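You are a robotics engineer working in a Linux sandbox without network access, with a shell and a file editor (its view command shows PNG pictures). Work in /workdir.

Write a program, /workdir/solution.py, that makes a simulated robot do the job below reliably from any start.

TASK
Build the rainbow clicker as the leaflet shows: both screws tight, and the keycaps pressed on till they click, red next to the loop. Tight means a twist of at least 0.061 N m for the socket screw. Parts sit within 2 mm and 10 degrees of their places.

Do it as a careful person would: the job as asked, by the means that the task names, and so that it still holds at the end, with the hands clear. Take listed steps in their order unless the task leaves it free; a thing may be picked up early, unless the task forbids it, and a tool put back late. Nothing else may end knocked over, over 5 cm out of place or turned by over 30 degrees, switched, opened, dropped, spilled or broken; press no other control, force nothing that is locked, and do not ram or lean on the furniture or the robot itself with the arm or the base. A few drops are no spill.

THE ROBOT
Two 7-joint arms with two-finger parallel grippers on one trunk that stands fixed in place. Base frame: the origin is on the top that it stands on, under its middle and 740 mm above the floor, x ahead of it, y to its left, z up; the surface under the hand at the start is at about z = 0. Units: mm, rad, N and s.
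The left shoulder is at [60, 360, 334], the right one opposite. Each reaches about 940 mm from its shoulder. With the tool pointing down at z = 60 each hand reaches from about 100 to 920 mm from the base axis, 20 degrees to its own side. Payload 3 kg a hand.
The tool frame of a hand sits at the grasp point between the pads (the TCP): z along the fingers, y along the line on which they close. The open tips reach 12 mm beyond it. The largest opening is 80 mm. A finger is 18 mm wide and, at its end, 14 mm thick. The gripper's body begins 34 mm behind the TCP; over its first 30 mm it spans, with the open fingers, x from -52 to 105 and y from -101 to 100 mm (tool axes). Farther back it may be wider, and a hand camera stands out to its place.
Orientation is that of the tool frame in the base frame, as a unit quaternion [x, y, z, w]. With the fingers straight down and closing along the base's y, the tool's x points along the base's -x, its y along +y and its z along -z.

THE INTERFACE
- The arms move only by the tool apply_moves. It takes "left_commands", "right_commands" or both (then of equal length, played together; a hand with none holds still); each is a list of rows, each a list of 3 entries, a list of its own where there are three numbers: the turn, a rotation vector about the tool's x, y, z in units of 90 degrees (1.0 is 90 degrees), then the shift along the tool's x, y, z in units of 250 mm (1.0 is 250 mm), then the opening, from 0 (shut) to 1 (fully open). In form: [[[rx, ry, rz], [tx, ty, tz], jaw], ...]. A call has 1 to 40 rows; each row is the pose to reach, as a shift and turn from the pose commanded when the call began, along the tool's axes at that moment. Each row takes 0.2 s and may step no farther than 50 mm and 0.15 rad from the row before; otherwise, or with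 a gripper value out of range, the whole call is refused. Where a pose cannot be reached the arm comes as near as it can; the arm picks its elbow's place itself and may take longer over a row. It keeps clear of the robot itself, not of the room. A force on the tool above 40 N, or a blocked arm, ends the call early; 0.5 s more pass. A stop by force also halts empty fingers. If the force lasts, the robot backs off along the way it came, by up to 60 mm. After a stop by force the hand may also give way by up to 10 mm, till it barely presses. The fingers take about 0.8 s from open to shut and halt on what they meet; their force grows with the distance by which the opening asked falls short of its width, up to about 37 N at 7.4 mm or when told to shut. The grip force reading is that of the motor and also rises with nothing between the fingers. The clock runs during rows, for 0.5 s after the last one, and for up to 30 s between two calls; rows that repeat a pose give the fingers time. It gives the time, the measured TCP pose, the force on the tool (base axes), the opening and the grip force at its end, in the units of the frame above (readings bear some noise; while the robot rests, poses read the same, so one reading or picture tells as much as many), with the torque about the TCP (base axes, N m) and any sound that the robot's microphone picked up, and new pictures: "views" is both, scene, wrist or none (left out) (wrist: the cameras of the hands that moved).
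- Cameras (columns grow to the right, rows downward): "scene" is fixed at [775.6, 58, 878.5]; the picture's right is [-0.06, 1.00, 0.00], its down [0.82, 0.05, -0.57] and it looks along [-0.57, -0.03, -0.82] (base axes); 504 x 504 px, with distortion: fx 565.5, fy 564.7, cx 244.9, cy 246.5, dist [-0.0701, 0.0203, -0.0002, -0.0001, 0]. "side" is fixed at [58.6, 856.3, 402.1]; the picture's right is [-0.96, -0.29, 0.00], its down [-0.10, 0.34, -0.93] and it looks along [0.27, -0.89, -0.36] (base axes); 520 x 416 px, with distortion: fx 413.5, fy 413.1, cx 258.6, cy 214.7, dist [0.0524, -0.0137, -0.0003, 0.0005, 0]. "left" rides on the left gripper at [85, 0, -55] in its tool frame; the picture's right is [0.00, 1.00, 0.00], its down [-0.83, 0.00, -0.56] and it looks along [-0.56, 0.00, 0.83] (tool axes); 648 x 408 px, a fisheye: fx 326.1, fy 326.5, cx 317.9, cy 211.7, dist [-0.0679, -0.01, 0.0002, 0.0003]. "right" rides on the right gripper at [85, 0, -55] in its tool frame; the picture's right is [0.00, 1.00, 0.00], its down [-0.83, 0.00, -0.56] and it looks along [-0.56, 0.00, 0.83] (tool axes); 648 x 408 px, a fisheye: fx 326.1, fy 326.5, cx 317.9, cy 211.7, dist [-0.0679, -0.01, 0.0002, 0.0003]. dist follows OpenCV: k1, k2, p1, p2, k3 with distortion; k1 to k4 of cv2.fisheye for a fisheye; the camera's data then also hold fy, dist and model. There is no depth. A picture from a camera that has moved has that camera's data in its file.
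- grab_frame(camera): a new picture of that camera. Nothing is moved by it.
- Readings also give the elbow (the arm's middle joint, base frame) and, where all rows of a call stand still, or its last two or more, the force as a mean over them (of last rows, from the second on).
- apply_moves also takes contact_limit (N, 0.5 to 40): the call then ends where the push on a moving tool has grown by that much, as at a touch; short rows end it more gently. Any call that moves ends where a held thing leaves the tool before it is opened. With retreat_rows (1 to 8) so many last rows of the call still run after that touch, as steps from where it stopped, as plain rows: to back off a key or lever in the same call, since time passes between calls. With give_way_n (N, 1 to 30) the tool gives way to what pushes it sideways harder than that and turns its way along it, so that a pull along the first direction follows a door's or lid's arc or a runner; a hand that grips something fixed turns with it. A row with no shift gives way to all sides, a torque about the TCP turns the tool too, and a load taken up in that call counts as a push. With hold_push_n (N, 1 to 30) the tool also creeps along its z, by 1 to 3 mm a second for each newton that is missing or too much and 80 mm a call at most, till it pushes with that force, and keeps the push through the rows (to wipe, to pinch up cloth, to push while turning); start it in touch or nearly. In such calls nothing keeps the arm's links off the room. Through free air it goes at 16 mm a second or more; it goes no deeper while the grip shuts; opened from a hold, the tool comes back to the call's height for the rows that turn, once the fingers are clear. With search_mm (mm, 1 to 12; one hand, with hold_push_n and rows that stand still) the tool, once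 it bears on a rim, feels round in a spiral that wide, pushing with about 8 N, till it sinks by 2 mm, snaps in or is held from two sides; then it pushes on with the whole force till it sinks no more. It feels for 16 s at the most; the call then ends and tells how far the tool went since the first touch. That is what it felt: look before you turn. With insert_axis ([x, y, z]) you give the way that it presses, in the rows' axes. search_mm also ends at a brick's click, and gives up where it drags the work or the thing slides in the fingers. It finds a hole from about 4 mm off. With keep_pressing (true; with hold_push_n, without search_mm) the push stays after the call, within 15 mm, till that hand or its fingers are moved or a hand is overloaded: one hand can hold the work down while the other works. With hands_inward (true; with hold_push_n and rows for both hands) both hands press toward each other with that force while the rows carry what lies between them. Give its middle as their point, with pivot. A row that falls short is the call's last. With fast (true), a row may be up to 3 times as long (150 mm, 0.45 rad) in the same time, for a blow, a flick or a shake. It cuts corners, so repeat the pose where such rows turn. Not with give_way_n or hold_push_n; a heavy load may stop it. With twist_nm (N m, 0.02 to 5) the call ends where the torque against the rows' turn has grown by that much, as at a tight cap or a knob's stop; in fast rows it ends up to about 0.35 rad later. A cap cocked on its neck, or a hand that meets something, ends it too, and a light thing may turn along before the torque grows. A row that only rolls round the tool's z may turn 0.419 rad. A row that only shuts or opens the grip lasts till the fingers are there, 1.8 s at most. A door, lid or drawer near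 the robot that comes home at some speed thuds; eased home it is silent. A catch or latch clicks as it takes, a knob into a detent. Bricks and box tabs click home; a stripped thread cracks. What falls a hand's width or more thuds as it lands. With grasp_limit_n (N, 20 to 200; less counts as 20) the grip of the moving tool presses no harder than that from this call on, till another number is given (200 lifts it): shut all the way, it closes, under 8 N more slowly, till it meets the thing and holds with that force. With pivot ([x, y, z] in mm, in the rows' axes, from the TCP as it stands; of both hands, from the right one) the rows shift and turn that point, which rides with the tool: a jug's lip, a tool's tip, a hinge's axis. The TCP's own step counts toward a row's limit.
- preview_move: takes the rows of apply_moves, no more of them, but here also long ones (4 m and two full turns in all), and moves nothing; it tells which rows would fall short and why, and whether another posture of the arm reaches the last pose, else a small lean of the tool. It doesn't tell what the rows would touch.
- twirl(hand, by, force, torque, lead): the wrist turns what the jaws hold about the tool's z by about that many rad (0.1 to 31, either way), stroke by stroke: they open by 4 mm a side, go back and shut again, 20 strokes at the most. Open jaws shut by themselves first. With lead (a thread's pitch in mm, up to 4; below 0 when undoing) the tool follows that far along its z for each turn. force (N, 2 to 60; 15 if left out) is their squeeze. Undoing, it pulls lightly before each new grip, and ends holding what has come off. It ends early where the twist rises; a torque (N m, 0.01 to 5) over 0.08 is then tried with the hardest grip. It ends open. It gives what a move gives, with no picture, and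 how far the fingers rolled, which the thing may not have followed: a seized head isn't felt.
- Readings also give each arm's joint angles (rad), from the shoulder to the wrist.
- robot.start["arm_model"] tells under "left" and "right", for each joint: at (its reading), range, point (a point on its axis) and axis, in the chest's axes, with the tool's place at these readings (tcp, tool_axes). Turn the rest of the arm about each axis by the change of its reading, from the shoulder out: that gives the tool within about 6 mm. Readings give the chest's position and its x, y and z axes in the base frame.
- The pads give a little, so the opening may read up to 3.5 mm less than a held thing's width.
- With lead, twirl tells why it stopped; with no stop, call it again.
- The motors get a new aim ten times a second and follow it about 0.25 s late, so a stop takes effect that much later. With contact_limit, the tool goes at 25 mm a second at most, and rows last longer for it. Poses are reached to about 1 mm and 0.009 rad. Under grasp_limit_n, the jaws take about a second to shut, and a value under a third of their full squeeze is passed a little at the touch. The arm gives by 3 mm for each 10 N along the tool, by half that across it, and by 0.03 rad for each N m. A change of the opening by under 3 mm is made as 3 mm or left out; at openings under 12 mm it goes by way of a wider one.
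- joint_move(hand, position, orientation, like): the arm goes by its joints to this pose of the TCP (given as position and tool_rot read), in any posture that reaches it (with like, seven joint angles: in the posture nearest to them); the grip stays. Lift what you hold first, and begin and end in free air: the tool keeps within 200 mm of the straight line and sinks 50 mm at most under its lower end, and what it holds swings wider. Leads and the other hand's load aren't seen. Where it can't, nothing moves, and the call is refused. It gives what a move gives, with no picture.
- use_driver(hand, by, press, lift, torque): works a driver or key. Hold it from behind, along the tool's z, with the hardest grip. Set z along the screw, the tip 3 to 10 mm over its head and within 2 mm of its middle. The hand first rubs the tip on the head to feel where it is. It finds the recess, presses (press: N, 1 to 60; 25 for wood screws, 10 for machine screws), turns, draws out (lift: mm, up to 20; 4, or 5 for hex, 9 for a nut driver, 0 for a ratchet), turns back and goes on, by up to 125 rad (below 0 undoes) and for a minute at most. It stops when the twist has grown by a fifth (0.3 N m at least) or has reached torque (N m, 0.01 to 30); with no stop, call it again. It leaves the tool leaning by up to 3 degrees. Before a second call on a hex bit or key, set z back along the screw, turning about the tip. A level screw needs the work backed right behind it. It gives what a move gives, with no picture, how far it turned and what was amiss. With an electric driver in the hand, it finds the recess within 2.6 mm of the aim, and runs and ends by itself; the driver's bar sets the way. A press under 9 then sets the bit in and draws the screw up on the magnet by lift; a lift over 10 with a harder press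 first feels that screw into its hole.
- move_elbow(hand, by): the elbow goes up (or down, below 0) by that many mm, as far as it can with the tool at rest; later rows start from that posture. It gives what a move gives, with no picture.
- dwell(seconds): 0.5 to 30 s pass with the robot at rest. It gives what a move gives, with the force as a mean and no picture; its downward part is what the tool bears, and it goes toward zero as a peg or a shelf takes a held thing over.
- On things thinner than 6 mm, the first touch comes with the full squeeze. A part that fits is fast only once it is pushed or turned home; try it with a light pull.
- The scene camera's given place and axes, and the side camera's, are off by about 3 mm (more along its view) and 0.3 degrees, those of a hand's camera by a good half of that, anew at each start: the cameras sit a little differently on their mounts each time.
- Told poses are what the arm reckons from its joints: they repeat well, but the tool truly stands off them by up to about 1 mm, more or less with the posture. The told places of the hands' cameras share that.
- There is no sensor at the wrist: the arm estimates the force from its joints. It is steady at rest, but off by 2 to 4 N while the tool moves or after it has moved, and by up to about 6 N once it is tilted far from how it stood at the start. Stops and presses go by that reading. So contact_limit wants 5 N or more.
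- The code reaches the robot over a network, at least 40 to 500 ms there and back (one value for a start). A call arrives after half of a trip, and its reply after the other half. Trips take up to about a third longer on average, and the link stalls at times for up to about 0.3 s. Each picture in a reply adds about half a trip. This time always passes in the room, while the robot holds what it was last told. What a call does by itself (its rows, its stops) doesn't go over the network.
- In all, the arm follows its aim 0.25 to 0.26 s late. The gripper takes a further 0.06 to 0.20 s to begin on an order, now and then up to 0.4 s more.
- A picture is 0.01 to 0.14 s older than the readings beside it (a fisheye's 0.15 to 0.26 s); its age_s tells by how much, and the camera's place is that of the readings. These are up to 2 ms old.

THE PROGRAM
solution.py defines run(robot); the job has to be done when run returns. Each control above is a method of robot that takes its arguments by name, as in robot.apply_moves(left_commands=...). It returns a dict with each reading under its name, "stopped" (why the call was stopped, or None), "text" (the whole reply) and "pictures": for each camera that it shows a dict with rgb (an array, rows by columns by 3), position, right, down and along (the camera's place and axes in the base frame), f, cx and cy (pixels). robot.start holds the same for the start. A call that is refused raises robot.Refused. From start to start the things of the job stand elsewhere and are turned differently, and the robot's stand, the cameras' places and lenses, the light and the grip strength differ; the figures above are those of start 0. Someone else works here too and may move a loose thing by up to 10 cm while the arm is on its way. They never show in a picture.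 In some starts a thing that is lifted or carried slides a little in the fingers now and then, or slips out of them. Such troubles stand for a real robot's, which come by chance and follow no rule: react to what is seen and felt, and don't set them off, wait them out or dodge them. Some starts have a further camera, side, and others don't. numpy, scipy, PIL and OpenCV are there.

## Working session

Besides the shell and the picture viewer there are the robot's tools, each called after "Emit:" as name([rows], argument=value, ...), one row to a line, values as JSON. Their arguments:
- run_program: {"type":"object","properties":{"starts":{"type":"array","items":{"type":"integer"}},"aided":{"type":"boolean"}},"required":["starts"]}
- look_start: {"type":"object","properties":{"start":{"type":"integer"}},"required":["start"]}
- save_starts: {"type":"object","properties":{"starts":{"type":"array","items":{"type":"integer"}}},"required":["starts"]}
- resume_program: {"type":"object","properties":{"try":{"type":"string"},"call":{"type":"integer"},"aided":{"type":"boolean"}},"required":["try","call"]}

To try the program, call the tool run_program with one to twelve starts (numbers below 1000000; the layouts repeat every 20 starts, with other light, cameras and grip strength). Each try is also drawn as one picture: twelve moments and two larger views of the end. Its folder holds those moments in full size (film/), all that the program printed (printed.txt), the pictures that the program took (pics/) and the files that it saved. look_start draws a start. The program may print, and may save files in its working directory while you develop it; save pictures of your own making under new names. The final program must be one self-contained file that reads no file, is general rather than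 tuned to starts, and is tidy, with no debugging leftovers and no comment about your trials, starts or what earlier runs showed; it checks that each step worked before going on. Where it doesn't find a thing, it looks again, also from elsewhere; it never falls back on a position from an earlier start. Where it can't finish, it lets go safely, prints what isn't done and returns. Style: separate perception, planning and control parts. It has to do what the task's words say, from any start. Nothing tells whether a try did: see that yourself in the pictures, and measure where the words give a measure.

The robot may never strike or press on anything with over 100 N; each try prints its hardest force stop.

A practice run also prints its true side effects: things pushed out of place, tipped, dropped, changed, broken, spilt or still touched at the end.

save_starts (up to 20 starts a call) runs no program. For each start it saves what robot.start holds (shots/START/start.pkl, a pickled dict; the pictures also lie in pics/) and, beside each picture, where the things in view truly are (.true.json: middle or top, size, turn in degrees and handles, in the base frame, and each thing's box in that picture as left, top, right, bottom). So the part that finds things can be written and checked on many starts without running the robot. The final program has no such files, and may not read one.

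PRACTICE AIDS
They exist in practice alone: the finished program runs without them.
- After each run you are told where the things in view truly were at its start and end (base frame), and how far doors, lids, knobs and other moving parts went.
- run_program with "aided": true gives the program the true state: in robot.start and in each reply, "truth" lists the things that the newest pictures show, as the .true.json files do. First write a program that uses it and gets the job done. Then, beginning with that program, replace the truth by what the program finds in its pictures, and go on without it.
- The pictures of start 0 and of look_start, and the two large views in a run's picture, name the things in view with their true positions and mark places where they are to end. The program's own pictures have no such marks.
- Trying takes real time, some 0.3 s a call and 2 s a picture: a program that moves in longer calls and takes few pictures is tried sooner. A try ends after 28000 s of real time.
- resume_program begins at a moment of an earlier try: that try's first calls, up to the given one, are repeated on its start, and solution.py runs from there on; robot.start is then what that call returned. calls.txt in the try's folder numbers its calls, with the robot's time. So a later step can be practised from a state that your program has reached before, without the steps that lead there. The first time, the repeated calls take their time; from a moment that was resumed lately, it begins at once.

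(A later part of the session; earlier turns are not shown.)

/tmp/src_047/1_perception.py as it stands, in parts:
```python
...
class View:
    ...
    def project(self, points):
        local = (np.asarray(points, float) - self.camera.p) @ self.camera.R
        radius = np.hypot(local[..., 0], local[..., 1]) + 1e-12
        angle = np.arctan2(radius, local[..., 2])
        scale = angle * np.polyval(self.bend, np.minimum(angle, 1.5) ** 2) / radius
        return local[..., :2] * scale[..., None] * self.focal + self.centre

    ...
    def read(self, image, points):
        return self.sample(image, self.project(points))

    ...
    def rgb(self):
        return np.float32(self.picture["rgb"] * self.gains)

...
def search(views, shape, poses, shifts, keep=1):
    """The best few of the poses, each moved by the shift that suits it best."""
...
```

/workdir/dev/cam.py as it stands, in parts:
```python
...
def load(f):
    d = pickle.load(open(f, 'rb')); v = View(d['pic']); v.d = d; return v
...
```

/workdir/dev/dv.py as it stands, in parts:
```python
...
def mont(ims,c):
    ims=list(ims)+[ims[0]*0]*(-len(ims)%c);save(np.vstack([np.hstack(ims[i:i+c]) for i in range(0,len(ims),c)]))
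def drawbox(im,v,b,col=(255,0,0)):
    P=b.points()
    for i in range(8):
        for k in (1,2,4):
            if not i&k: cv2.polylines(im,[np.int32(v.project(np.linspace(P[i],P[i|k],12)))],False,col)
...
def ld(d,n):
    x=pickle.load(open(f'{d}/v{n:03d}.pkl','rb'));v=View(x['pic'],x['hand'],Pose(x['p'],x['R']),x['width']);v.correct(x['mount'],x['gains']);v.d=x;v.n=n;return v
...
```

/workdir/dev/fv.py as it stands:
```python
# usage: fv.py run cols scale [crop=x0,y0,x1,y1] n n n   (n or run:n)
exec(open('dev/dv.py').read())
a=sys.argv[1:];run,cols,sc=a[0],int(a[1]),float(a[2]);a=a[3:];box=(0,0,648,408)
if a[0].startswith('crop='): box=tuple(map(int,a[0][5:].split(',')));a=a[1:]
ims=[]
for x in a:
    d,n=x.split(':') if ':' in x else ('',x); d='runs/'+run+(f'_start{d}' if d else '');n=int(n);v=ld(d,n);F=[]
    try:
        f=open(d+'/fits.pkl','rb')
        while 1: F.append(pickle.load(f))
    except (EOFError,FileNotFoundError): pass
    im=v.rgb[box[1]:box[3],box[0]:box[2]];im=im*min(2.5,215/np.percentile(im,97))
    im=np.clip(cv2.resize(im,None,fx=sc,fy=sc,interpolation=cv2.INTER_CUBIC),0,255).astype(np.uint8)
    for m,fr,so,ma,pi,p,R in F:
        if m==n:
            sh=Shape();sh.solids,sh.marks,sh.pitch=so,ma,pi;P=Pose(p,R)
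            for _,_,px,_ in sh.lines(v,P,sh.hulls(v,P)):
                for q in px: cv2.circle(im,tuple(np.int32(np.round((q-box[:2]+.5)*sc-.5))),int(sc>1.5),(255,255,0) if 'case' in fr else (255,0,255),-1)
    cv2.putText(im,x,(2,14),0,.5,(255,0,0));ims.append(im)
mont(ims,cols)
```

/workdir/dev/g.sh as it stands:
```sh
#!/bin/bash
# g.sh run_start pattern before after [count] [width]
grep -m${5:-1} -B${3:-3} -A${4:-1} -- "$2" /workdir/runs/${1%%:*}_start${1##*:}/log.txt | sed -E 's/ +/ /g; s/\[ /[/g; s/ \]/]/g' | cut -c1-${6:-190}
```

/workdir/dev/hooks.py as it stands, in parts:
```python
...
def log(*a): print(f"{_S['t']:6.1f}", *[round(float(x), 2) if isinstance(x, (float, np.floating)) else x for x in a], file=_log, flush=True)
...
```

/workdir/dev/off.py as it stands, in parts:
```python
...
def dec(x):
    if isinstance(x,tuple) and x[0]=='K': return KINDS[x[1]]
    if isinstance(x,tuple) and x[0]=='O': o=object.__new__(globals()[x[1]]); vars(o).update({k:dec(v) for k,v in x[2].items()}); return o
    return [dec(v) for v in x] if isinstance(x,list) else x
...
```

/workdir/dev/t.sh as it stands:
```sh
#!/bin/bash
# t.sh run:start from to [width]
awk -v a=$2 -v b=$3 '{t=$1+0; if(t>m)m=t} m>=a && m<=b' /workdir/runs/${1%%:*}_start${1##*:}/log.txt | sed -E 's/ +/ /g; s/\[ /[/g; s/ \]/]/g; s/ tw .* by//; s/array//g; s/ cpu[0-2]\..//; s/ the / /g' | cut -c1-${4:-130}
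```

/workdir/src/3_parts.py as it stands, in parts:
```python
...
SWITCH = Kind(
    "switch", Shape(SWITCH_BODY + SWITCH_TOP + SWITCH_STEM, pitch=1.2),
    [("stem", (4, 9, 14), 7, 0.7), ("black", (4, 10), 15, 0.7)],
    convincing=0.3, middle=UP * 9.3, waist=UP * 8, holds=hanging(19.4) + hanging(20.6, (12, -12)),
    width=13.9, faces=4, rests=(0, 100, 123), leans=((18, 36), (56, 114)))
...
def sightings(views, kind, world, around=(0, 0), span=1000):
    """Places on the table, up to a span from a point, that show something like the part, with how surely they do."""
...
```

```bash
cd /workdir && dev/t.sh 049:106 411 760 110 | grep -v "fit_case" | cut -c1-100 | head -50; cat dev/dv.py; cat > /tmp/a.py <<'E'
exec(open('/workdir/dev/off.py').read())
d='runs/049_start106'
for n in range(45,100):
    x=pickle.load(open(f'{d}/v{n:03d}.pkl','rb'))
    if x['p'][2]>200: print(n,round(x['t']),x['hand'],x['p'].round(),[(t['centre'],t['tilt']) for t in x['truth'] if t['name']=='key switch' and t['centre'][0]>400])
E
python /tmp/a.py
```

```text
 411.1 sits v49 d [-0.83 -0.24 -0.] [-0. -0. 0.1] ag0.66 es0.78 
 411.1 STEP 6 build_in switch real 440
 413.9 take see switch left c20 [194.15 296.07 54.91] y150.0 t120.0 [0.8 0.3 -0.3 2.8 0.1 1.1 -0.1]
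 420.1 take see switch left c19 [195.37 463.65 54.91] y-120.0 t120.0 [0.1 0.5 -0.8 2.7 0.6 1.3 -0.3]
 425.4 take see switch left c2 [362.68 7.09 45.85] y180.0 t150.0 [1. 0.5 -0.3 2.2 0.6 1. 0.3]
 432.3 take see switch left c3 [317.86 -17.91 63.22] y-90.0 t180.0 [0.6 0.3 0.3 2.5 -0.3 0.3 -3.5]
 433.1 fit switch [52, 53] [317.9 -34.19 8.] y42.4 t100.0 s0.63 True TRUE [0.9 0.4 -0.4] y134.0 t100
 433.1 SETBACK found no way to take switch v53
 468.6 take get at switch left c326 [318.22 -39.78 16.62] y177.4 t165.0 [1.6 0.5 -0.5 2.5 -0.2 0.1 1
 469.4 pick v54 d [0.3 -0.3 0.] [-1.6 0. -0.3] ag0.01 es0.43 TRUE [1. 0.2 -0.4] y134.0 t100
 473.6 grip 15.8 [-0.3 0.2 0.6] 43.6
 483.2 take lay switch down left c104 [345. -12.25 14.96] y90.0 t136.0 [1.2 0.6 -0.1 2. -0.3 1.2 -0.
 486.6 press 4 went 3.5 to 14.58 [-0.4 -0.7 1.8] 15.6
 492.4 take see switch left c0 [389.82 -0.36 52.64] y180.0 t150.0 [0.9 0.5 -0.2 2.1 0.5 1. 0.3]
 499.2 take see switch left c26 [381.42 26.55 73.31] y-60.0 t165.0 [0.7 0.4 0.1 2.3 -0.1 0.7 -3.3]
 499.9 fit switch [55, 56] [347.57 -3.9 8.] y-112.4 t100.0 s0.71 True TRUE [-0.1 0.4 -0.4] y-22.0 t1
 499.9 SETBACK found no way to take switch v56
 511.3 take get at switch right c148 [350.82 3.96 14.65] y67.6 t151.0 [0.5 0.6 0.4 2.1 -0.4 1. -3.1]
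 512.1 pick v57 d [1.19 -0.68 -0.] [-0.3 0. -0.] ag0.76 es0.94 TRUE [-1.1 -0.4 -0.4] y-22.0 t100
 516.8 grip 14.7 [-0.7 0.5 1.] 43.8
 523.3 STOP right held thing left tool thud [-1.6 2.5 -0.4] 0.0
 523.3 SETBACK right arm was stopped: stopped in row 13 (right hand): held thing left tool; commande
 524.1 grip 0.0 [-1.8 2.8 -0.4] 33.7
 528.3 take see switch right c0 [349.38 -8.91 47.15] y-90.0 t150.0 [0.9 0.5 0. 2.2 -0.4 0.9 -0.3]
 531.3 take see switch right c25 [367.48 -12.22 67.82] y-30.0 t165.0 [0.2 0.4 0.5 2.5 0.1 0.4 -2.]
 565.4 take see switch right c19 [119.37 -196.35 54.91] y-120.0 t120.0 [-0.9 -0.7 2.2 2.7 0.6 1.4 -0
 566.1 elbow [-0.85 -0.66 2.19 2.65 0.6 1.36 -0.46] [-1.41 -0.39 2.62 2.68 0.29 1.2 -0.17]
 568.6 take see switch right c79 [56.32 -179.55 74.46] y-120.0 t135.0 [-1.2 -0.1 2.6 2.9 0.3 1. 0.1]
 584.1 take see switch left c19 [157.65 483.37 54.91] y-150.0 t120.0 [-0.4 0.3 -0.3 2.8 -0.1 1.1 -0.
 592.7 take see switch left c45 [45.85 537.93 54.91] y-30.0 t120.0 [-1.1 0.5 -0.8 2.7 0.8 1.3 -0.2]
 596.0 take see switch left c19 [128. 526.74 54.91] y-90.0 t120.0 [-0.7 0.4 -0.6 2.7 0.4 1.2 -0.2]
 599.3 take see switch left c28 [216.45 422.32 74.46] y-150.0 t135.0 [-0.1 0. -0.3 2.9 0.1 1. 0.]
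 600.0 fit switch [72, 73] [142.72 452.43 -9.01] y-21.8 t62.4 s0.14 False TRUE [63.4 -394.2 23.7] y-
 628.1 take see switch right c0 [358.82 -246. 45.85] y180.0 t150.0 [-0.2 0.3 0.5 2.6 0. 0.8 0.3]
 634.6 take see switch right c41 [372.71 -284.85 102.29] y30.0 t165.0 [0. -0. 0.2 2.8 -0.1 0.6 -3.3]
 637.0 take see switch right c1 [398.94 -210.78 48.16] y30.0 t165.0 [0.4 0.3 -0.1 2.9 -0.2 -0.3 -3.1
 637.7 preview no right [454.3 -251.56 99.22] y-150.0 t180.0 20 row 3: joint 5, 6 at its end (1 is a
 637.7 preview no right [454.3 -251.56 99.22] y-150.0 t180.0 15 row 3: joint 5, 6 at its end (1 is a
 643.7 take see switch right c21 [454.3 -251.56 99.22] y-150.0 t180.0 [0.2 0.1 0.1 2.7 -0. 0.3 -0.2]
 644.5 fit switch [84, 85] [428.68 -193.34 -8.79] y26.5 t0.0 s0.68 True TRUE [-0.7 0.3 -0.5] y117.0 
 644.5 SETBACK found no way to take switch v85
 655.1 change True 11s
 657.2 take get at switch right c134 [425.01 -194.08 5.69] y-168.5 t165.0 [0.8 0.4 -0.4 2.8 -0.3 -0.
 658.0 pick v86 d [-0.26 -0.26 0.] [0. 0. 1.3] ag0.51 es0.86 TRUE [-0.9 0. -0.5] y117.0 t0
 662.3 grip 14.3 [-0.8 2.6 1.3] 43.9
 675.2 STOP right held thing left tool thud [2. 1.4 0.6] 0.0
 675.2 SETBACK right arm was stopped: stopped in row 10 (right hand): held thing left tool; commande
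 676.0 grip 0.0 [1.7 1. 0.7] 32.5
 683.8 take see switch right c0 [374.37 -179.52 46.17] y180.0 t150.0 [0.9 0.4 -0.4 2.5 0.5 0.9 0.1]
 689.4 take see switch right c25 [324.47 -134.52 66.84] y-0.0 t165.0 [0.9 0.1 -0.2 2.7 0.4 0.5 -2.8]
import glob,pickle,sys,time
exec(compile(''.join(open(f).read() for f in sorted(glob.glob('/workdir/src/*.py'))),'sol','exec'))
np.set_printoptions(precision=2,suppress=True,linewidth=170)
def old(f):
    d=pickle.load(open(f,'rb'));v=View(d['pic'],d['hand'],Pose(d['p'],d['R']),d['width']);v.d=d;return v
def save(im,f='/workdir/pics/a.png'): im=np.clip(im,0,255).astype(np.uint8);cv2.imwrite(f,np.ascontiguousarray(im[...,::-1]) if im.ndim==3 else im)
def mont(ims,c):
    ims=list(ims)+[ims[0]*0]*(-len(ims)%c);save(np.vstack([np.hstack(ims[i:i+c]) for i in range(0,len(ims),c)]))
def drawbox(im,v,b,col=(255,0,0)):
    P=b.points()
    for i in range(8):
        for k in (1,2,4):
            if not i&k: cv2.polylines(im,[np.int32(v.project(np.linspace(P[i],P[i|k],12)))],False,col)
def crop(v,c,items=(),r=18,n=240,text='',gain=True):
    uv=v.project(c);h=r*v.scale(c);k=n/(2*h);M=np.float32([[k,0,n/2-k*uv[0]],[0,k,n/2-k*uv[1]]])
    im=cv2.warpAffine(v.rgb,M,(n,n),flags=cv2.INTER_CUBIC)
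    if gain: im=im*min(3,200/np.percentile(im,97))
    im=np.clip(im,0,255).astype(np.uint8)
    for sh,p in items:
        for _,_,px,_ in sh.lines(v,p,sh.hulls(v,p)):
            for q in px: cv2.circle(im,tuple(np.int32(np.round((q-uv)*k+n/2))),1,(255,0,255),-1)
    cv2.putText(im,text,(2,12),0,.42,(255,255,0));return im
def ld(d,n):
    x=pickle.load(open(f'{d}/v{n:03d}.pkl','rb'));v=View(x['pic'],x['hand'],Pose(x['p'],x['R']),x['width']);v.correct(x['mount'],x['gains']);v.d=x;v.n=n;return v
def wld(d,n):
    x=ld(d,n).d;kit=Pose(*x['kit']);cal={}
    for f in sorted(glob.glob(d+'/v*.pkl'))[::-1]:
        y=pickle.load(open(f,'rb'));cal.setdefault(y['hand'],(y['mount'],y['gains']))
        if len(cal)==2:break
    V=[ld(d,k) for k in range(2*len(SURVEY))]
    for v in V:v.correct(*cal[v.hand])
    return World(kit,find_leaflet(V,kit),find_cloths(V,kit)),V
MID={'switch':9.3,'screw':8.5}
60 536 right [ 417. -372.  285.] [([428.0, -193.0, 0.0], 0)]
61 538 right [ 274. -275.  272.] [([428.0, -193.0, 0.0], 0)]
62 540 right [ 263. -126.  270.] [([428.0, -193.0, 0.0], 0)]
63 542 right [420. -81. 288.] [([428.0, -193.0, 0.0], 0)]
64 549 left [416. 428. 286.] [([428.0, -193.0, 0.0], 0)]
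65 551 left [274. 326. 272.] [([428.0, -193.0, 0.0], 0)]
66 553 left [264. 173. 270.] [([428.0, -193.0, 0.0], 0)]
67 555 left [420. 139. 288.] [([428.0, -193.0, 0.0], 0)]
74 605 left [440. 360. 287.] [([428.0, -193.0, 0.0], 0)]
75 607 left [298. 263. 273.] [([428.0, -193.0, 0.0], 0)]
76 610 left [288. 116. 270.] [([428.0, -193.0, 0.0], 0)]
77 612 left [444.  67. 288.] [([428.0, -193.0, 0.0], 0)]
78 619 right [ 441. -440.  287.] [([428.0, -193.0, 0.0], 0)]
79 621 right [ 297. -338.  273.] [([428.0, -193.0, 0.0], 0)]
80 623 right [ 288. -184.  270.] [([428.0, -193.0, 0.0], 0)]
81 625 right [ 444. -153.  288.] [([428.0, -193.0, 0.0], 0)]
93 724 right [ 456. -367.  287.] [([535.0, -190.0, 1.0], 100)]
94 726 right [ 314. -270.  272.] [([535.0, -190.0, 1.0], 100)]
95 728 right [ 304. -122.  271.] [([535.0, -190.0, 1.0], 100)]
96 730 right [460. -76. 288.] [([535.0, -190.0, 1.0], 100)]
97 737 left [456. 433. 287.] [([535.0, -190.0, 1.0], 100)]
98 739 left [315. 330. 272.] [([535.0, -190.0, 1.0], 100)]
99 742 left [303. 178. 270.] [([535.0, -190.0, 1.0], 100)]
```

```bash
cd /workdir && cat > /tmp/a.py <<'E'
exec(open('/workdir/dev/off.py').read())
d='runs/049_start106'
w=dec(pickle.load(open(f'{d}/s6.pkl','rb'))['world'])
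for rng,c in ((range(60,68),[428,-193,0]),(range(93,101),[535,-190,1])):
  V=[ld(d,n) for n in rng]
  for at,s in sightings(V,SWITCH,w)[:8]: print(at.round(),round(float(s),2))
  print()
c=np.array(c,float)
ims=[]
for v in V[:4]+V[6:]:
    im=np.ascontiguousarray(v.rgb.copy())
    for b in w.scenery: drawbox(im,v,b)
    cv2.circle(im,tuple(np.int32(v.project(c))),14,(255,0,255));ims.append(im)
mont(ims,3)
E
python /tmp/a.py
```

```text
[  78. -268.    0.] 0.34
[152. 394.   0.] 0.31
[ 86. 442.   0.] 0.31
[128. 444.   0.] 0.31
[152. 372.   0.] 0.3
[148. 442.   0.] 0.29
[ 78. 268.   0.] 0.27
[ 428. -194.    0.] 0.27

[152. 404.   0.] 0.35
[  74. -268.    0.] 0.32
[150. 440.   0.] 0.31
[ 78. 268.   0.] 0.3
[300.  82.   8.] 0.28
[ 150. -290.    0.] 0.24
[154. 268.   0.] 0.22
[156. 298.   0.] 0.21
```

View /workdir/pics/a.png

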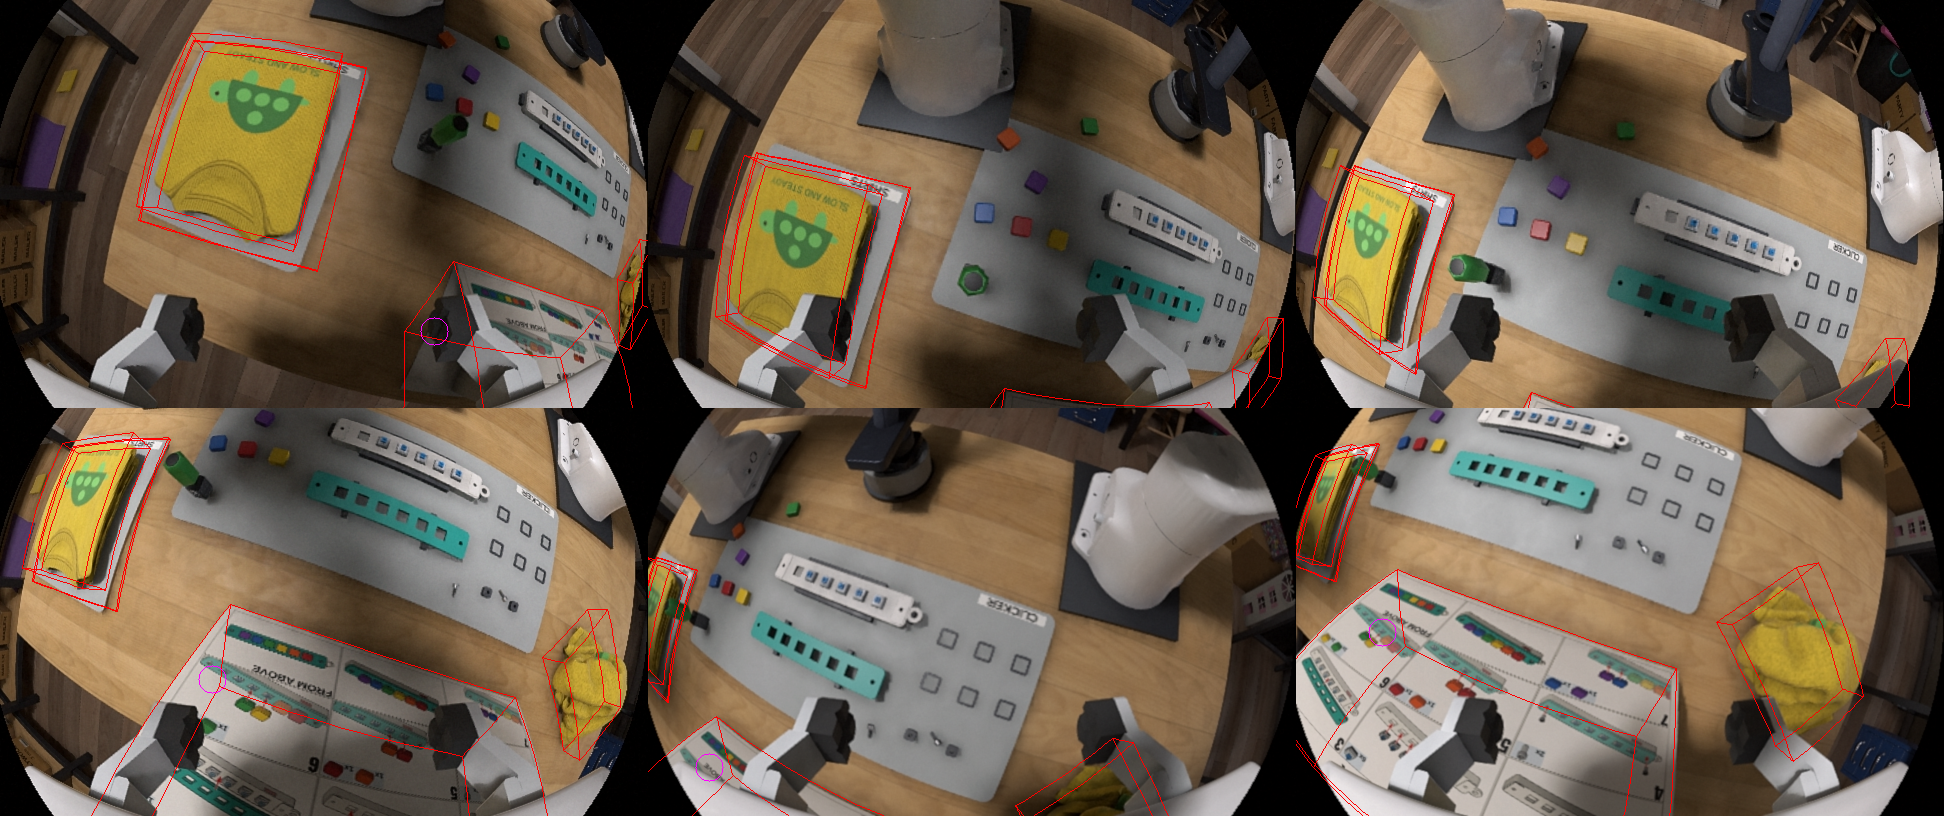

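```bash
cd /workdir && cat > dev/slips.py <<'E'
import glob,re,sys,collections
C=collections.Counter();N=0
for f in sorted(glob.glob('runs/0*_start*/log.txt')):
    r=int(f[5:8])
    if r<int(sys.argv[1]): continue
    L=open(f).read().split('\n');N+=1;out=[];last='';tg=0
    for i,l in enumerate(L):
        m=re.search(r'take (take|get at) the ([\w ]+?) (left|right)',l)
        if m: last=m[1][0]+':'+m[2].split()[-1]
        if ' grip ' in l and 'grip 0.0' not in l: tg=float(l.split()[0])
        if 'STOP' in l and 'left the tool' in l:
            out.append(f"{last}+{float(l.split()[0])-tg:.0f}{'T' if 'thud' in l else ''}");C[last]+=1
    if out: print(f[5:-8],' '.join(out))
print(N,C)
E
python dev/slips.py 28
```

```text
028_start3 t:switch+7T
030_start1 g:switch+12 t:screwdriver+244
030_start10 g:switch+8 g:switch+16 t:screwdriver+274
030_start18 t:screwdriver+2
030_start2 t:switch+4 t:switch+7 t:screwdriver+4
030_start8 t:switch+8 g:switch+9 t:screw+11
037_start21 t:switch+4
037_start32 g:switch+4
037_start39 t:switch+3 t:screwdriver+6 g:keycap+8T g:keycap+8
039_start48 t:screw+6 t:screwdriver+7T
039_start59 t:screw+5
047_start62 t:screwdriver+2
047_start72 t:screw+4 t:screwdriver+2
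047_start78 t:switch+10T
047_start96 g:keycap+7
048_start67 t:switch+3 t:plate+3
049_start103 t:keycap+13T
049_start104 g:screw+4
049_start106 g:switch+6T g:switch+13T t:screw+16
049_start108 t:switch+8 g:keycap+18 g:keycap+22T
049_start109 t:switch+3 t:switch+5 g:switch+2 g:screw+6 t:screw+5 t:screw+26
049_start114 t:plate+10 t:screw+17T t:screw+5
049_start115 t:screwdriver+5T
049_start73 g:screwdriver+1 g:screwdriver+1
81 Counter({'t:switch': 11, 't:screwdriver': 9, 't:screw': 9, 'g:switch': 8, 'g:keycap': 5, 't:plate': 2, 'g:screw': 2, 'g:screwdriver': 2, 't:keycap': 1})
```

```bash
cd /workdir && dev/g.sh 049:104 "CHAOS screwdriver" 3 30 1 170; echo; dev/g.sh 049:115 "thing left" 3 25 1 170
```

```text
 813.1 spin [-94.4 -0.2 8.6] 4.3 -> [-94.7 -0.4 8.6] [-1. 1. -0.] tw 0.07 0.1 by 0.17 STOP
 814.4 spin [-94.7 -0.4 8.6] -0.1 -> [-94.3 -0. 8.6] [-2. 1. -1.] tw 0.1 0.04 by 0.19 STOP
 818.3 STEP 11 tighten 94.0 real 1051
 828.3 CHAOS screwdriver [374. -299.1 152.8] y25.7 t162.7 None
 828.3 SETBACK CHAOS v91
 829.3 grip 0.0 [-0.5 1.7 -0.7] 24.3
 844.2 take see the screwdriver right c4 [362.59 -371.63 92.03] y120.0 t120.0 [-0. 0.3 -0.3 2.5 0.7 1.4 0.1] cpu0.4
 849.6 take see the screwdriver right c4 [362.59 -226.81 92.03] y-120.0 t120.0 [0.5 0.4 0.2 2.3 -0.4 1.5 -0.1] cpu0.2
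 851.9 take see the screwdriver right c4 [363.58 -226.72 92.03] y-120.0 t120.0 [0.5 0.4 0.2 2.3 -0.4 1.5 -0.1] cpu0.1
 856.6 take see the screwdriver right c4 [401.15 -366.92 92.03] y150.0 t120.0 [0. 0.5 -0.2 2.2 0.4 1.5 0.1] cpu0.1
 860.4 take see the screwdriver right c2 [300.56 -166.14 56.48] y180.0 t150.0 [0.4 0.2 0.2 2.7 0.4 0.7 0.2] cpu0.1
 865.3 take see the screwdriver right c32 [320.21 -225.46 116.03] y-120.0 t165.0 [0.4 -0.2 0.2 2.9 -0.2 0.6 -0.4] cpu1.2
 866.0 fit screwdriver [96, 97] [215.28 -272.93 18.62] y56.8 t90.0 s-0.26 True TRUE [223.3 34.4 -8.6] y167.0 t90
 868.2 take see the screwdriver right c0 [253.74 -166.31 56.48] y-90.0 t150.0 [0.5 0.1 0.4 2.8 -0.6 0.7 -0.1] cpu0.1
 872.1 take see the screwdriver right c41 [285.16 -148.14 112.92] y-0.0 t165.0 [0.5 -0.1 0.3 2.9 0.3 0.6 -2.7] cpu0.6
 872.9 fit screwdriver [98, 99] [248.83 -214.57 6.85] y23.0 t0.0 s-0.17 True 
 875.9 take see the screwdriver right c0 [255.74 -162.31 56.48] y-90.0 t150.0 [0.5 0.2 0.4 2.8 -0.6 0.7 -0.1] cpu0.3
 879.7 take see the screwdriver right c41 [287.16 -144.14 112.92] y-0.0 t165.0 [0.4 -0.1 0.3 2.9 0.4 0.6 -2.7] cpu0.6
 880.4 fit screwdriver [100, 101] [248.48 -210.16 6.85] y12.1 t0.0 s-0.14 True 
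 883.5 take see the screwdriver right c0 [255.74 -162.31 56.48] y-90.0 t150.0 [0.5 0.1 0.4 2.8 -0.6 0.7 -0.1] cpu0.3
 887.3 take see the screwdriver right c41 [287.16 -144.14 112.92] y-0.0 t165.0 [0.4 -0.1 0.3 2.9 0.4 0.6 -2.7] cpu0.6
 888.0 fit screwdriver [102, 103] [248.21 -213.02 6.85] y12.2 t0.0 s-0.12 True 
 918.3 take see the screwdriver right c4 [400.16 -367.01 92.03] y150.0 t120.0 [-0.2 0.5 0. 2.2 0.3 1.5 0.1] cpu0.1
 923.0 take see the screwdriver right c4 [362.59 -226.81 92.03] y-120.0 t120.0 [0.3 0.5 0.3 2.3 -0.5 1.5 -0.1] cpu0.1
 926.9 take see the screwdriver right c2 [407. -187.18 48.48] y-90.0 t150.0 [0.2 0.3 0.4 2.5 -0.8 0.8 -0.3] cpu0.1
 931.4 take see the screwdriver right c21 [457.2 -229. 109.85] y30.0 t180.0 [-0.2 0.1 0.5 2.7 -0.1 0.4 -3.2] cpu0.1
 932.2 fit screwdriver [114, 115] [480.36 -145.97 10.63] y-80.3 t90.0 s0.37 True TRUE [-1.2 3.7 -0.6] y167.0 t90
 936.3 take see the screwdriver right c41 [447.71 -302.27 104.92] y-30.0 t165.0 [-0.4 0.1 0.5 2.6 0.2 0.6 -2.7] cpu0.1
 937.0 fit screwdriver [114, 115, 116] [477.79 -142.63 10.63] y69.7 t90.0 s0.52 True TRUE [-0.3 0.8 -0.6] y167.0 t90
 937.0 SETBACK found no way to take the screwdriver v116
 937.0 SETBACK found no way to get at the screwdriver v116
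 937.0 SETBACK found no way to get at the screwdriver v116
 937.0 SETBACK found no way to get at the screwdriver v116
 937.0 SETBACK found no way to get at the screwdriver v116

 402.1 take take the switch left c54 [129.8 213.7 20.57] y-83.0 t168.0 [0.8 0.4 0.5 2.8 2.5 -0.3 0.6] cpu1.0
 403.1 pick v44 d [-0.85 -0.51 0.] [-0. -0. -1.2] ag0.57 es0.85 TRUE [-0.2 -1.5 -0.3] y-174.0 t0
 411.6 grip 13.0 [0.5 0.3 0.5] 37.8
 416.4 SETBACK the left arm was stopped: stopped (left hand): the held thing left the tool; the commanded pose is now the measured one v44
 427.8 grip 0.0 [-0.3 0. -0.4] 29.9
 438.7 take see the switch right c0 [268.02 -145.69 57.11] y180.0 t150.0 [-0. 0.2 0.7 2.7 0.3 0.7 0.4] cpu0.1
 446.7 take see the switch right c25 [196.3 -109.26 77.78] y30.0 t165.0 [0.1 -0. 0.9 2.9 0.3 0.5 -2.9] cpu1.2
 461.2 take see the switch left c2 [323.55 263. 56.92] y180.0 t165.0 [-0.4 0.1 0.7 2.9 -0. 0.4 0.3] cpu0.8
 464.2 take see the switch left c19 [355.76 371. 83.21] y180.0 t135.0 [-0.6 0.3 0.6 2.5 -0.2 1.2 0.1] cpu0.3
 465.2 fit switch [47, 48] [290.9 309.59 -0.03] y33.9 t0.0 s0.65 True TRUE [0.1 -1.6 -0.3] y35.0 t0
 480.2 change True 15s
 481.6 take take the switch left c0 [290.9 309.59 19.37] y-146.1 t180.0 [0.5 0.3 -0.5 2.7 -2.4 -0.2 -3.3] cpu1.8
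 482.6 pick v49 d [0.55 0.68 0.] [0. 0. 2.3] ag0.76 es0.81 TRUE [0.2 -0.7 -0.3] y35.0 t0
 491.1 grip 13.0 [-1.4 0.3 -0.3] 38.3
 504.7 change True 12s
 506.1 take bring the switch to its place left c-9 [262.1 -37.16 38.71] y-90.3 t179.7 [0.5 0.3 0.5 2.6 -0.5 0.3 -3.3] cpu0.6
 507.1 fit_hold v50 d [-1. -0.28 0.] [0. -0. -0.] ag0.50 es0.77 TRUE [-0.6 -1.3 0.3] y90.0 t0
 507.1 fit_case v50 [-0.87 -0.64 0.02] ag0.74 es0.78
 513.2 press 5.99 went 6.4 to 31.33 [-0.5 -1.2 1.] 13.0
 514.4 press 1.59 went 0.8 to 30.53 [-0.9 -1.1 2.5] 13.0
 518.6 sits v51 d [0.33 -0.24 0.] [0. -0. 0.3] ag0.76 es0.88 
 518.6 STEP 6 build_in switch real 479
 526.1 take see the switch left c17 [265.76 210. 83.21] y180.0 t135.0 [0.3 0.2 0.2 2.7 0.3 1.1 0.2] cpu1.3
 538.6 take see the switch right c7 [220. 165. 63.97] y180.0 t180.0 [-0.9 -0.7 2.2 2.1 0.9 0.7 0.7] cpu0.7
 542.3 take see the switch right c2 [328.56 50.25 64.92] y150.0 t165.0 [-1.2 -0.6 2.2 2.3 1.2 0.8 0.6] cpu0.1
 549.0 take see the switch right c3 [312. 88.68 71.97] y60.0 t180.0 [-1.5 -0.5 2.6 2.3 0.5 0.5 -3.5] cpu0.1
 593.5 take see the switch left c19 [208.74 440. 63.66] y180.0 t120.0 [-0.5 0.3 0.2 2.7 -0.3 1.2 0.] cpu0.3
 598.0 take see the switch left c20 [63. 522.74 63.66] y-90.0 t120.0 [-1.2 0.3 -0.4 2.7 0.1 1.2 -0.1] cpu0.1
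 601.4 take see the switch left c19 [146. 514.74 63.66] y-90.0 t120.0 [-1. 0.3 -0.2 2.7 0.3 1.2 -0.] cpu0.2
```

```bash
cd /workdir && python dev/fv.py 049 3 1 104:114 104:115 104:116; dev/t.sh 049:115 600 900 130 | grep -v "take see" | head -20
```

```text
 607.6 fit switch [66, 67] [150.81 439.35 -0.03] y88.7 t0.0 s0.01 True TRUE [111.2 -373.3 18.7] y-1.0 t0
 650.8 elbow [-1.05 -0.69 0.95 2.61 0.45 1.78 -0.23] [-0.36 -0.42 0.3 2.64 0.24 1.64 0.09]
 697.5 change True 10s
 703.7 fit switch [82, 83] [72.93 269.71 -5.98] y-174.5 t59.4 s0.20 False TRUE [194.9 -209.2 29.2] y-1.0 t0
 708.3 fit switch [82, 83, 84] [81.59 272.57 2.4] y-159.6 t58.7 s0.07 False TRUE [186.9 -211.2 20.8] y-1.0 t0
 723.8 fit switch [85, 86] [70.18 -275.84 -0.03] y8.6 t0.0 s0.09 True TRUE [82.8 -47.2 -0.3] y80.0 t0
 734.9 fit switch [87, 88] [153.29 -322.46 -0.03] y77.2 t0.0 s0.61 True TRUE [-0.3 -0.5 -0.3] y80.0 t0
 734.9 SETBACK found no way to take switch v88
 734.9 SETBACK found no way to get at switch v88
 734.9 SETBACK found no way to get at switch v88
 734.9 SETBACK found no way to get at switch v88
 734.9 SETBACK found no way to get at switch v88
 734.9 SETBACK cannot get at switch v88
 749.7 SETBACK found no way to take switch v90
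 749.7 SETBACK found no way to get at switch v90
 749.7 SETBACK found no way to get at switch v90
 749.7 SETBACK found no way to get at switch v90
 749.7 SETBACK found no way to get at switch v90
 749.7 SETBACK cannot get at switch v90
 767.1 SETBACK found no way to take switch v92
```

View /workdir/pics/a.png

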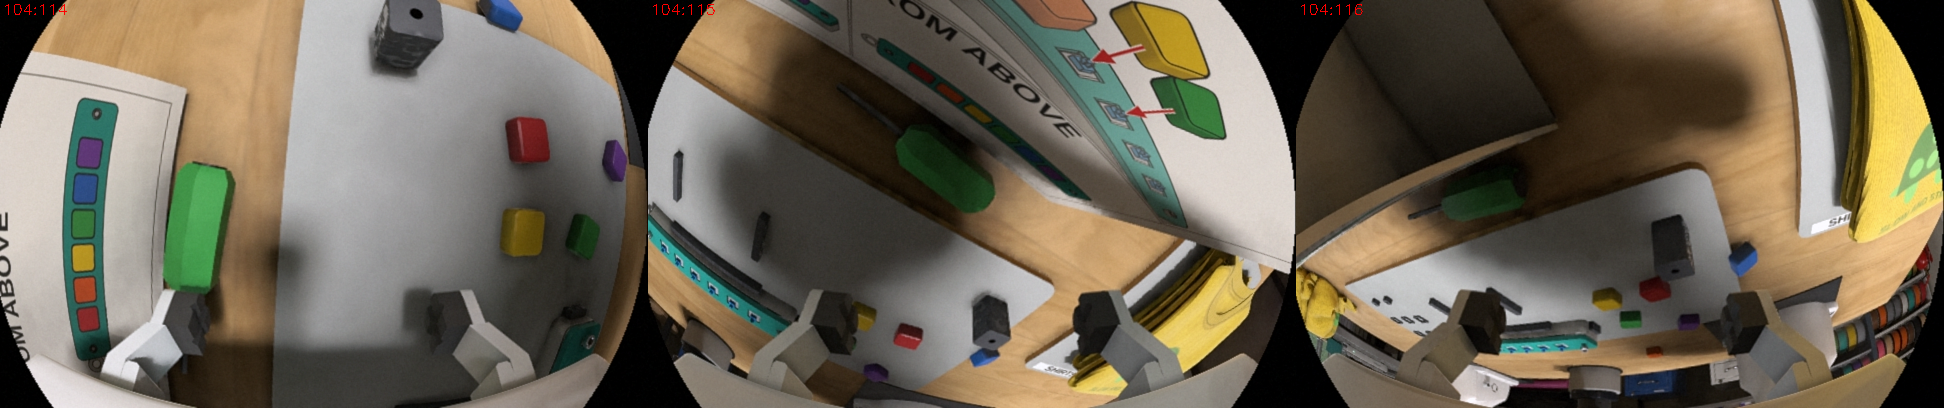

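```bash
cd /workdir && sed -n 244,262p src/5_handling.py; python dev/sm.py 049 | cut -c1-420 | grep -v "^ *$" | head -40
```

```text
            axes = turn(swing(pose.R[:, 2], axes[:, 2])) @ pose.R
        part = Part(kind, kind.standing(kind.posed(pose(kind.middle), axes), floor))
        if rest == kind.rests[0]:
            return min(self.least_cost(self.final_grasps(part, fees)), 200)
        room, tools = Boxes(self.world.floors + self.world.obstacles()), list(stances(part))
        least = min(cost for cost, _ in tools)
        ways = [(cost - least, self.approach(part, tool, room, rise=9)) for cost, tool in tools if cost < least + 35]
        options = [Option(2 * extra, hand, *way[1:]) for extra, way in ways if way for hand in HANDS]
        return min(self.least_cost(options), 200)

    def placings(self, seat, hover, hand, part):
        """Options for bringing a held part to a seat in the case from that high above it."""
        small = [other for kind in STOCK for other in self.world.loose(kind)]
        room, body = self.planner.room(hand, [part, *small]), hand_body(round(part.kind.width + 8))
        for spin in spins(part.kind):
            tool = self.world.case @ seat @ spin @ part.held.inverse
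            poses = [tool.shifted(UP * hover), tool]
            gap = min(room.gap(body, pose, 3) for pose in between(*poses, reach=8))
            crosswise = abs(tool.R[:, 1] @ self.world.case.R[:, 0]) * (part.kind.faces == 4)
start73 |0|1@161|2|3|4|5|6|7@476[CHAOS v50]|8g[CHAOS v66]|9g|10@811[CHAOS v87]|11[key misses screw v98]+[cannot find screwdriver v178]GIVEUP|12gg[held thing left tool v292]g+g|13@2415|14g[force on tool changed by as much as was asked; commanded pose now lies on row's line, as far along as tool got v321]g|15|16|17|18|19@3035|20
start100 |0|1@116|2|3[CHAOS v30]|4|5g|6[ at 102 N  v107][ at 303 N  v110][ at 48 N  v113][ at 149 N  v128][ at 144 N  v131][ at 241 N  v134][ at 146 N  v151][ at 40 N  v154][ at 122 N  v173][ at 169 N  v176][ at 263 N  v179][ at 497 N  v182][ at 66 N  v185][ at 61 N  v188]GIVEUP|7@1416[right arm fell short v193][CHAOS v194][neither hand can bring top plate to its place v198]+++++GIVEUP|8g[screw does not sit in its pl
start101 |0|1@94|2|3|4[CHAOS v35]gg|5g|6g|7@624[CHAOS v67]GIVEUP|8g[CHAOS v90][screw does not sit in its place v99]g+[ at 49 N  v188]gGIVEUP|9g[ at 40 N  v236]g[missed screw v244]g[force on tool changed by as much as was asked; commanded pose now lies on row's line, as far along as tool got v249]g+[found no way to see screw v297][ at 84 N  v300][found no way to park v346][right arm cannot get out of way v346]++++++++
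start102 |0|1@126|2|3g|4[CHAOS v38]|5|6|7@553[CHAOS v58]|8g|9g[CHAOS v84]g|10@1064[CHAOS v114]g|11|12|13@1664|14g|15|16|17g[CHAOS v167]|18g|19@2246|20
start103 |0|1@105|2|3|4|5[CHAOS v40]|6|7@510[CHAOS v53]|8g|9g|10@833|11|12[CHAOS v94]g|13@1307[force on tool changed by as much as was asked; commanded pose now lies on row's line, as far along as tool got v107]|14g|15|16g[held thing left tool v138]|17g|18g|19@2009|20
start104 |0|1@91|2|3|4|5|6|7@358[CHAOS v50]|8|9g[CHAOS v67]g[held thing left tool v71][case is not where it was v79]|10@650|11[CHAOS v91][found no way to get at screwdriver v116]+++[cannot get at screwdriver v116]++++++++++++++++++++++++++++++GIVEUP|12[found no way to get at screwdriver v130]+++[cannot get at screwdriver v130]++++++++++++++++++++++++++++++GIVEUP|13@1562|14|15|16|17g|18|19@1999[found no way to get at 
start106 |0|1@96|2[CHAOS v25]|3|4|5|6gg[held thing left tool v57]g+[ at 76 N  v114][ at 341 N  v119][ at 40 N  v142][ at 84 N  v186][ at 118 N  v189][ at 111 N  v192][ at 106 N  v195][ at 86 N  v200]GIVEUP|7@1320[CHAOS v208]GIVEUP|8g[screw does not sit in its place v237][force on tool changed by as much as was asked; commanded pose now lies on row's line, as far along as tool got v249]++g[case is not where it was v28
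start108 |0|1@99|2|3[held thing left tool v30]|4|5|6|7@535[CHAOS v71]|8g|9g|10@874|11[key misses screw v109][screwdriver has swung in fingers v110][screwdriver does not go in v111][case is not where it was v116]|12|13@1528g[CHAOS v129]gg[held thing left tool v137]ggg+ggggg[cannot get red keycap to lie well v167]|14g[orange keycap is no longer where it was v177]|15|16|17g|18g|19@2454|20
start109 |0|1@122|2|3|4[CHAOS v35]g[held thing left tool v42]|5g[held thing left tool v65]g|6ggg[held thing left tool v129]|7@1272[CHAOS v137][neither hand can bring top plate to its place v141]+++++GIVEUP|8g[held thing left tool v145][screw does not sit in its place v154][force on tool changed by as much as was asked; commanded pose now lies on row's line, as far along as tool got v167][case is not where it was v171
start110 |0|1@119ggggg[cannot get switch to lie well v34]ggggg+gggg|2g|3g|4g|5g|6g[CHAOS v105]ggg|7@1658[CHAOS v128]|8g[CHAOS v139]|9[found no way to park v178][right arm cannot get out of way v178]++++++++++++++++++++++++++GIVEUP|10@2219|11GIVEUPValueError: not enough values to unpack (expected 1, got 0)|12|13@2463|14|15|16[green keycap has slid in fingers v205]|17g|18|19@2929|20
start114 |0|1@120|2[CHAOS v25]|3|4|5g|6gg|7@692[CHAOS v68][held thing left tool v73][neither hand can bring top plate to its place v73]+++++GIVEUP|8[case is not where it was v78][cannot find case v81][CHAOS v85]|9g[case is not where it was v101][held thing left tool v103][cannot find case v106]g+++GIVEUP|10@1292[CHAOS v125]g[case is not where it was v142][cannot find case v145]+|11GIVEUPValueError: not enough values 
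start115 |0|1@110|2|3|4|5[left arm was stopped: stopped (left hand): held thing left tool v44]|6[found no way to get at switch v88]+++[cannot get at switch v88]++++++++++++++++++++++++++++++GIVEUP|7@896[CHAOS v108]|8g|9g|10@1196[CHAOS v141][held thing left tool v144]g|11|12|13@1730[CHAOS v165]ggggg[cannot get red keycap to lie well v182]ggg[force on tool changed by as much as was asked; commanded pose now lies on row
```

```bash
cd /workdir && grep -n "STEP\|lie well\|CHAOS" runs/049_start110/log.txt | head -8; dev/t.sh 049:110 100 420 150 | grep -v "take see\|found no way to take"
```

```text
1:   0.0 STEP 0 <lambda>  real 0
10: 118.8 STEP 1 build_in switch real 106
64: 402.0 SETBACK cannot get the switch to lie well v34
114: 643.5 SETBACK cannot get the switch to lie well v49
166: 895.4 STEP 2 build_in switch real 964
188: 981.4 STEP 3 build_in switch real 1043
212:1122.8 STEP 4 build_in switch real 1174
236:1231.2 STEP 5 build_in switch real 1278
 111.8 take touch case right c0 [245.78 32.34 33.61] y-86.1 t180.0 [0.3 0.4 0.7 2.5 -0.8 0.4 0.1]
 117.1 press 6 went 3.1 to 28.19 [-0.2 -2.3 2.8] 12.2
 118.8 felt right 0.35 case z 21.81
 118.8 loop [np.float64(0.72), np.float64(0.25)]
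 118.8 kit [245.81 32.34 6.1] y-86.1 t0.0 top[336. 38.]0.00 red[324. -162.]0.89 ora[248. -230.]0.85 yel[322. -118.]0.89 gre[222. -152.]0.89 blu[336. -
 118.8 STEP 1 build_in switch real 106
 136.1 fit switch [18, 19] [161.35 157.36 9.91] y44.3 t123.0 s0.62 True TRUE [0.2 0.1 -0.8] y-137.0 t123
 136.1 elbow [0.19 0.95 1.13 2.22 -1.24 0.89 -2.56] [0.86 0.47 0.46 2.31 -0.47 0.45 -3.01]
 143.7 take get at switch right c232 [154.94 151.77 13.59] y29.3 t136.0 [1.9 0.5 -0.4 2.3 -1.7 0.5 -0.5]
 144.8 pick v20 d [-0.31 -0.15 -0.] [1.4 0. 0.9] ag0.69 es0.95 TRUE [0.6 0.2 -0.8] y-137.0 t123
 154.6 grip 14.7 [-1.6 -1.4 -0.6] 44.3
 172.2 take lay switch down right c118 [382.29 64.45 21.78] y150.0 t151.0 [1.8 0.7 -0.7 2.3 -0.2 0.4 1.8] cpu5.7
 176.2 press 4 went 3.7 to 14.8 [-0.2 -2.6 0.9] 14.7
 190.4 fit switch [21, 22] [388.71 58.69 14.89] y151.6 t100.0 s0.71 True TRUE [0.2 -1.3 -0.3] y-29.0 t100
 199.1 fit switch [23, 24] [437.07 31.42 -1.9] y63.8 t0.0 s0.78 True TRUE [0.9 -0.4 -0.4] y154.0 t0
 213.4 take get at switch right c206 [396.31 54.78 21.57] y166.6 t150.0 [0.7 0.6 0. 2. 0.5 0.9 0.6]
 214.6 pick v25 d [-0.28 -0.04 -0.] [0.6 0. 0.1] ag0.80 es0.87 TRUE [-0. -1.2 -0.3] y-29.0 t100
 219.9 grip 14.3 [-0.9 -1.3 1.9] 44.2
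 230.4 take lay switch down right c97 [383.55 56.28 25.62] y-150.0 t151.0 [1.4 0.6 -0.3 2.5 0.4 -0.3 0.2] cpu5.1
 234.5 press 4 went 4.1 to 18.0 [-1.3 -1. -3.1] 14.3
 248.6 fit switch [26, 27] [390.28 62.69 14.89] y-144.3 t100.0 s0.67 True TRUE [0.3 -1. -0.3] y31.0 t100
 264.4 take get at switch left c206 [397.32 67.53 21.57] y-159.3 t150.0 [0.1 0.5 0.4 2.3 0.3 0.7 0.6]
 265.6 pick v28 d [-0.43 -0.99 0.] [4.8 0. 0.8] ag0.83 es0.87 TRUE [-0.2 -1.5 -0.3] y31.0 t100
 270.7 grip 14.3 [0.3 -1.5 2.9] 43.8
 284.1 take lay switch down left c96 [383.32 56.14 25.76] y-150.0 t151.0 [-1.2 -0.6 2.2 2.6 -0.2 0.2 1.7] cpu5.5
 288.1 press 4 went 4.1 to 18.5 [1.2 0. 0.9] 14.3
 291.1 elbow [-1.2 -0.62 2.19 2.6 -0.09 0.17 1.69] [-1.34 -0.53 2.24 2.58 -0.5 0.21 2.]
 304.8 fit switch [29, 30] [391.28 57.91 14.89] y-150.5 t100.0 s0.80 True TRUE [-0.3 -0.4 -0.3] y28.0 t100
 316.6 take get at switch left c206 [398.8 61.96 21.57] y-165.5 t150.0 [-1.7 -0.7 2.3 2.2 1. 1.2 0.1]
 317.7 pick v31 d [-0.39 -0.22 0.] [0.9 0. 0.2] ag0.76 es0.90 TRUE [-0.6 -0.6 -0.3] y28.0 t100
 323.1 grip 14.7 [2. -1. 2.2] 43.7
 333.4 take lay switch down left c96 [383.44 56.21 25.7] y-150.0 t151.0 [-0.9 -0.9 2.1 2.5 0.9 0.3 1.] cpu5.2
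 337.4 press 4 went 3.8 to 18.4 [1.9 0.7 0.7] 14.3
 340.8 elbow [-1. -0.84 2.16 2.55 0.79 0.26 1.04] [-1.29 -0.56 2.22 2.59 -0.37 0.18 1.9]
 362.1 change True 14s
 365.4 fit switch [32, 33] [390.55 58.12 14.89] y-147.5 t100.0 s0.81 True TRUE [0.7 -1. -0.3] y32.0 t100
 376.4 take get at switch left c206 [397.85 62.55 21.57] y-162.5 t150.0 [0.8 0.4 -0.2 2.3 0.7 0.9 0.4]
 377.5 pick v34 d [-0.58 0.02 0.] [-0.1 0. -0.] ag0.79 es0.91 TRUE [0.2 -1.2 -0.3] y32.0 t100
 385.1 grip 14.3 [1. -1.8 3.1] 43.7
 395.0 take lay switch down left c95 [383.48 56.23 25.64] y-150.0 t151.0 [2. 0.6 -1. 2.6 0.1 0.2 1.6] cpu5.2
 399.0 press 4 went 4.0 to 17.9 [2.6 0.7 -0.1] 14.3
 402.0 SETBACK cannot get switch to lie well v34
 403.7 elbow [2.09 0.59 -1.08 2.62 0.06 0.24 1.55] [1.92 0.45 -1.01 2.6 -0.47 0.27 1.94]
 416.7 fit switch [35, 36] [391.89 59.2 14.89] y-152.3 t100.0 s0.82 True TRUE [0. -0.5 -0.3] y28.0 t100
```

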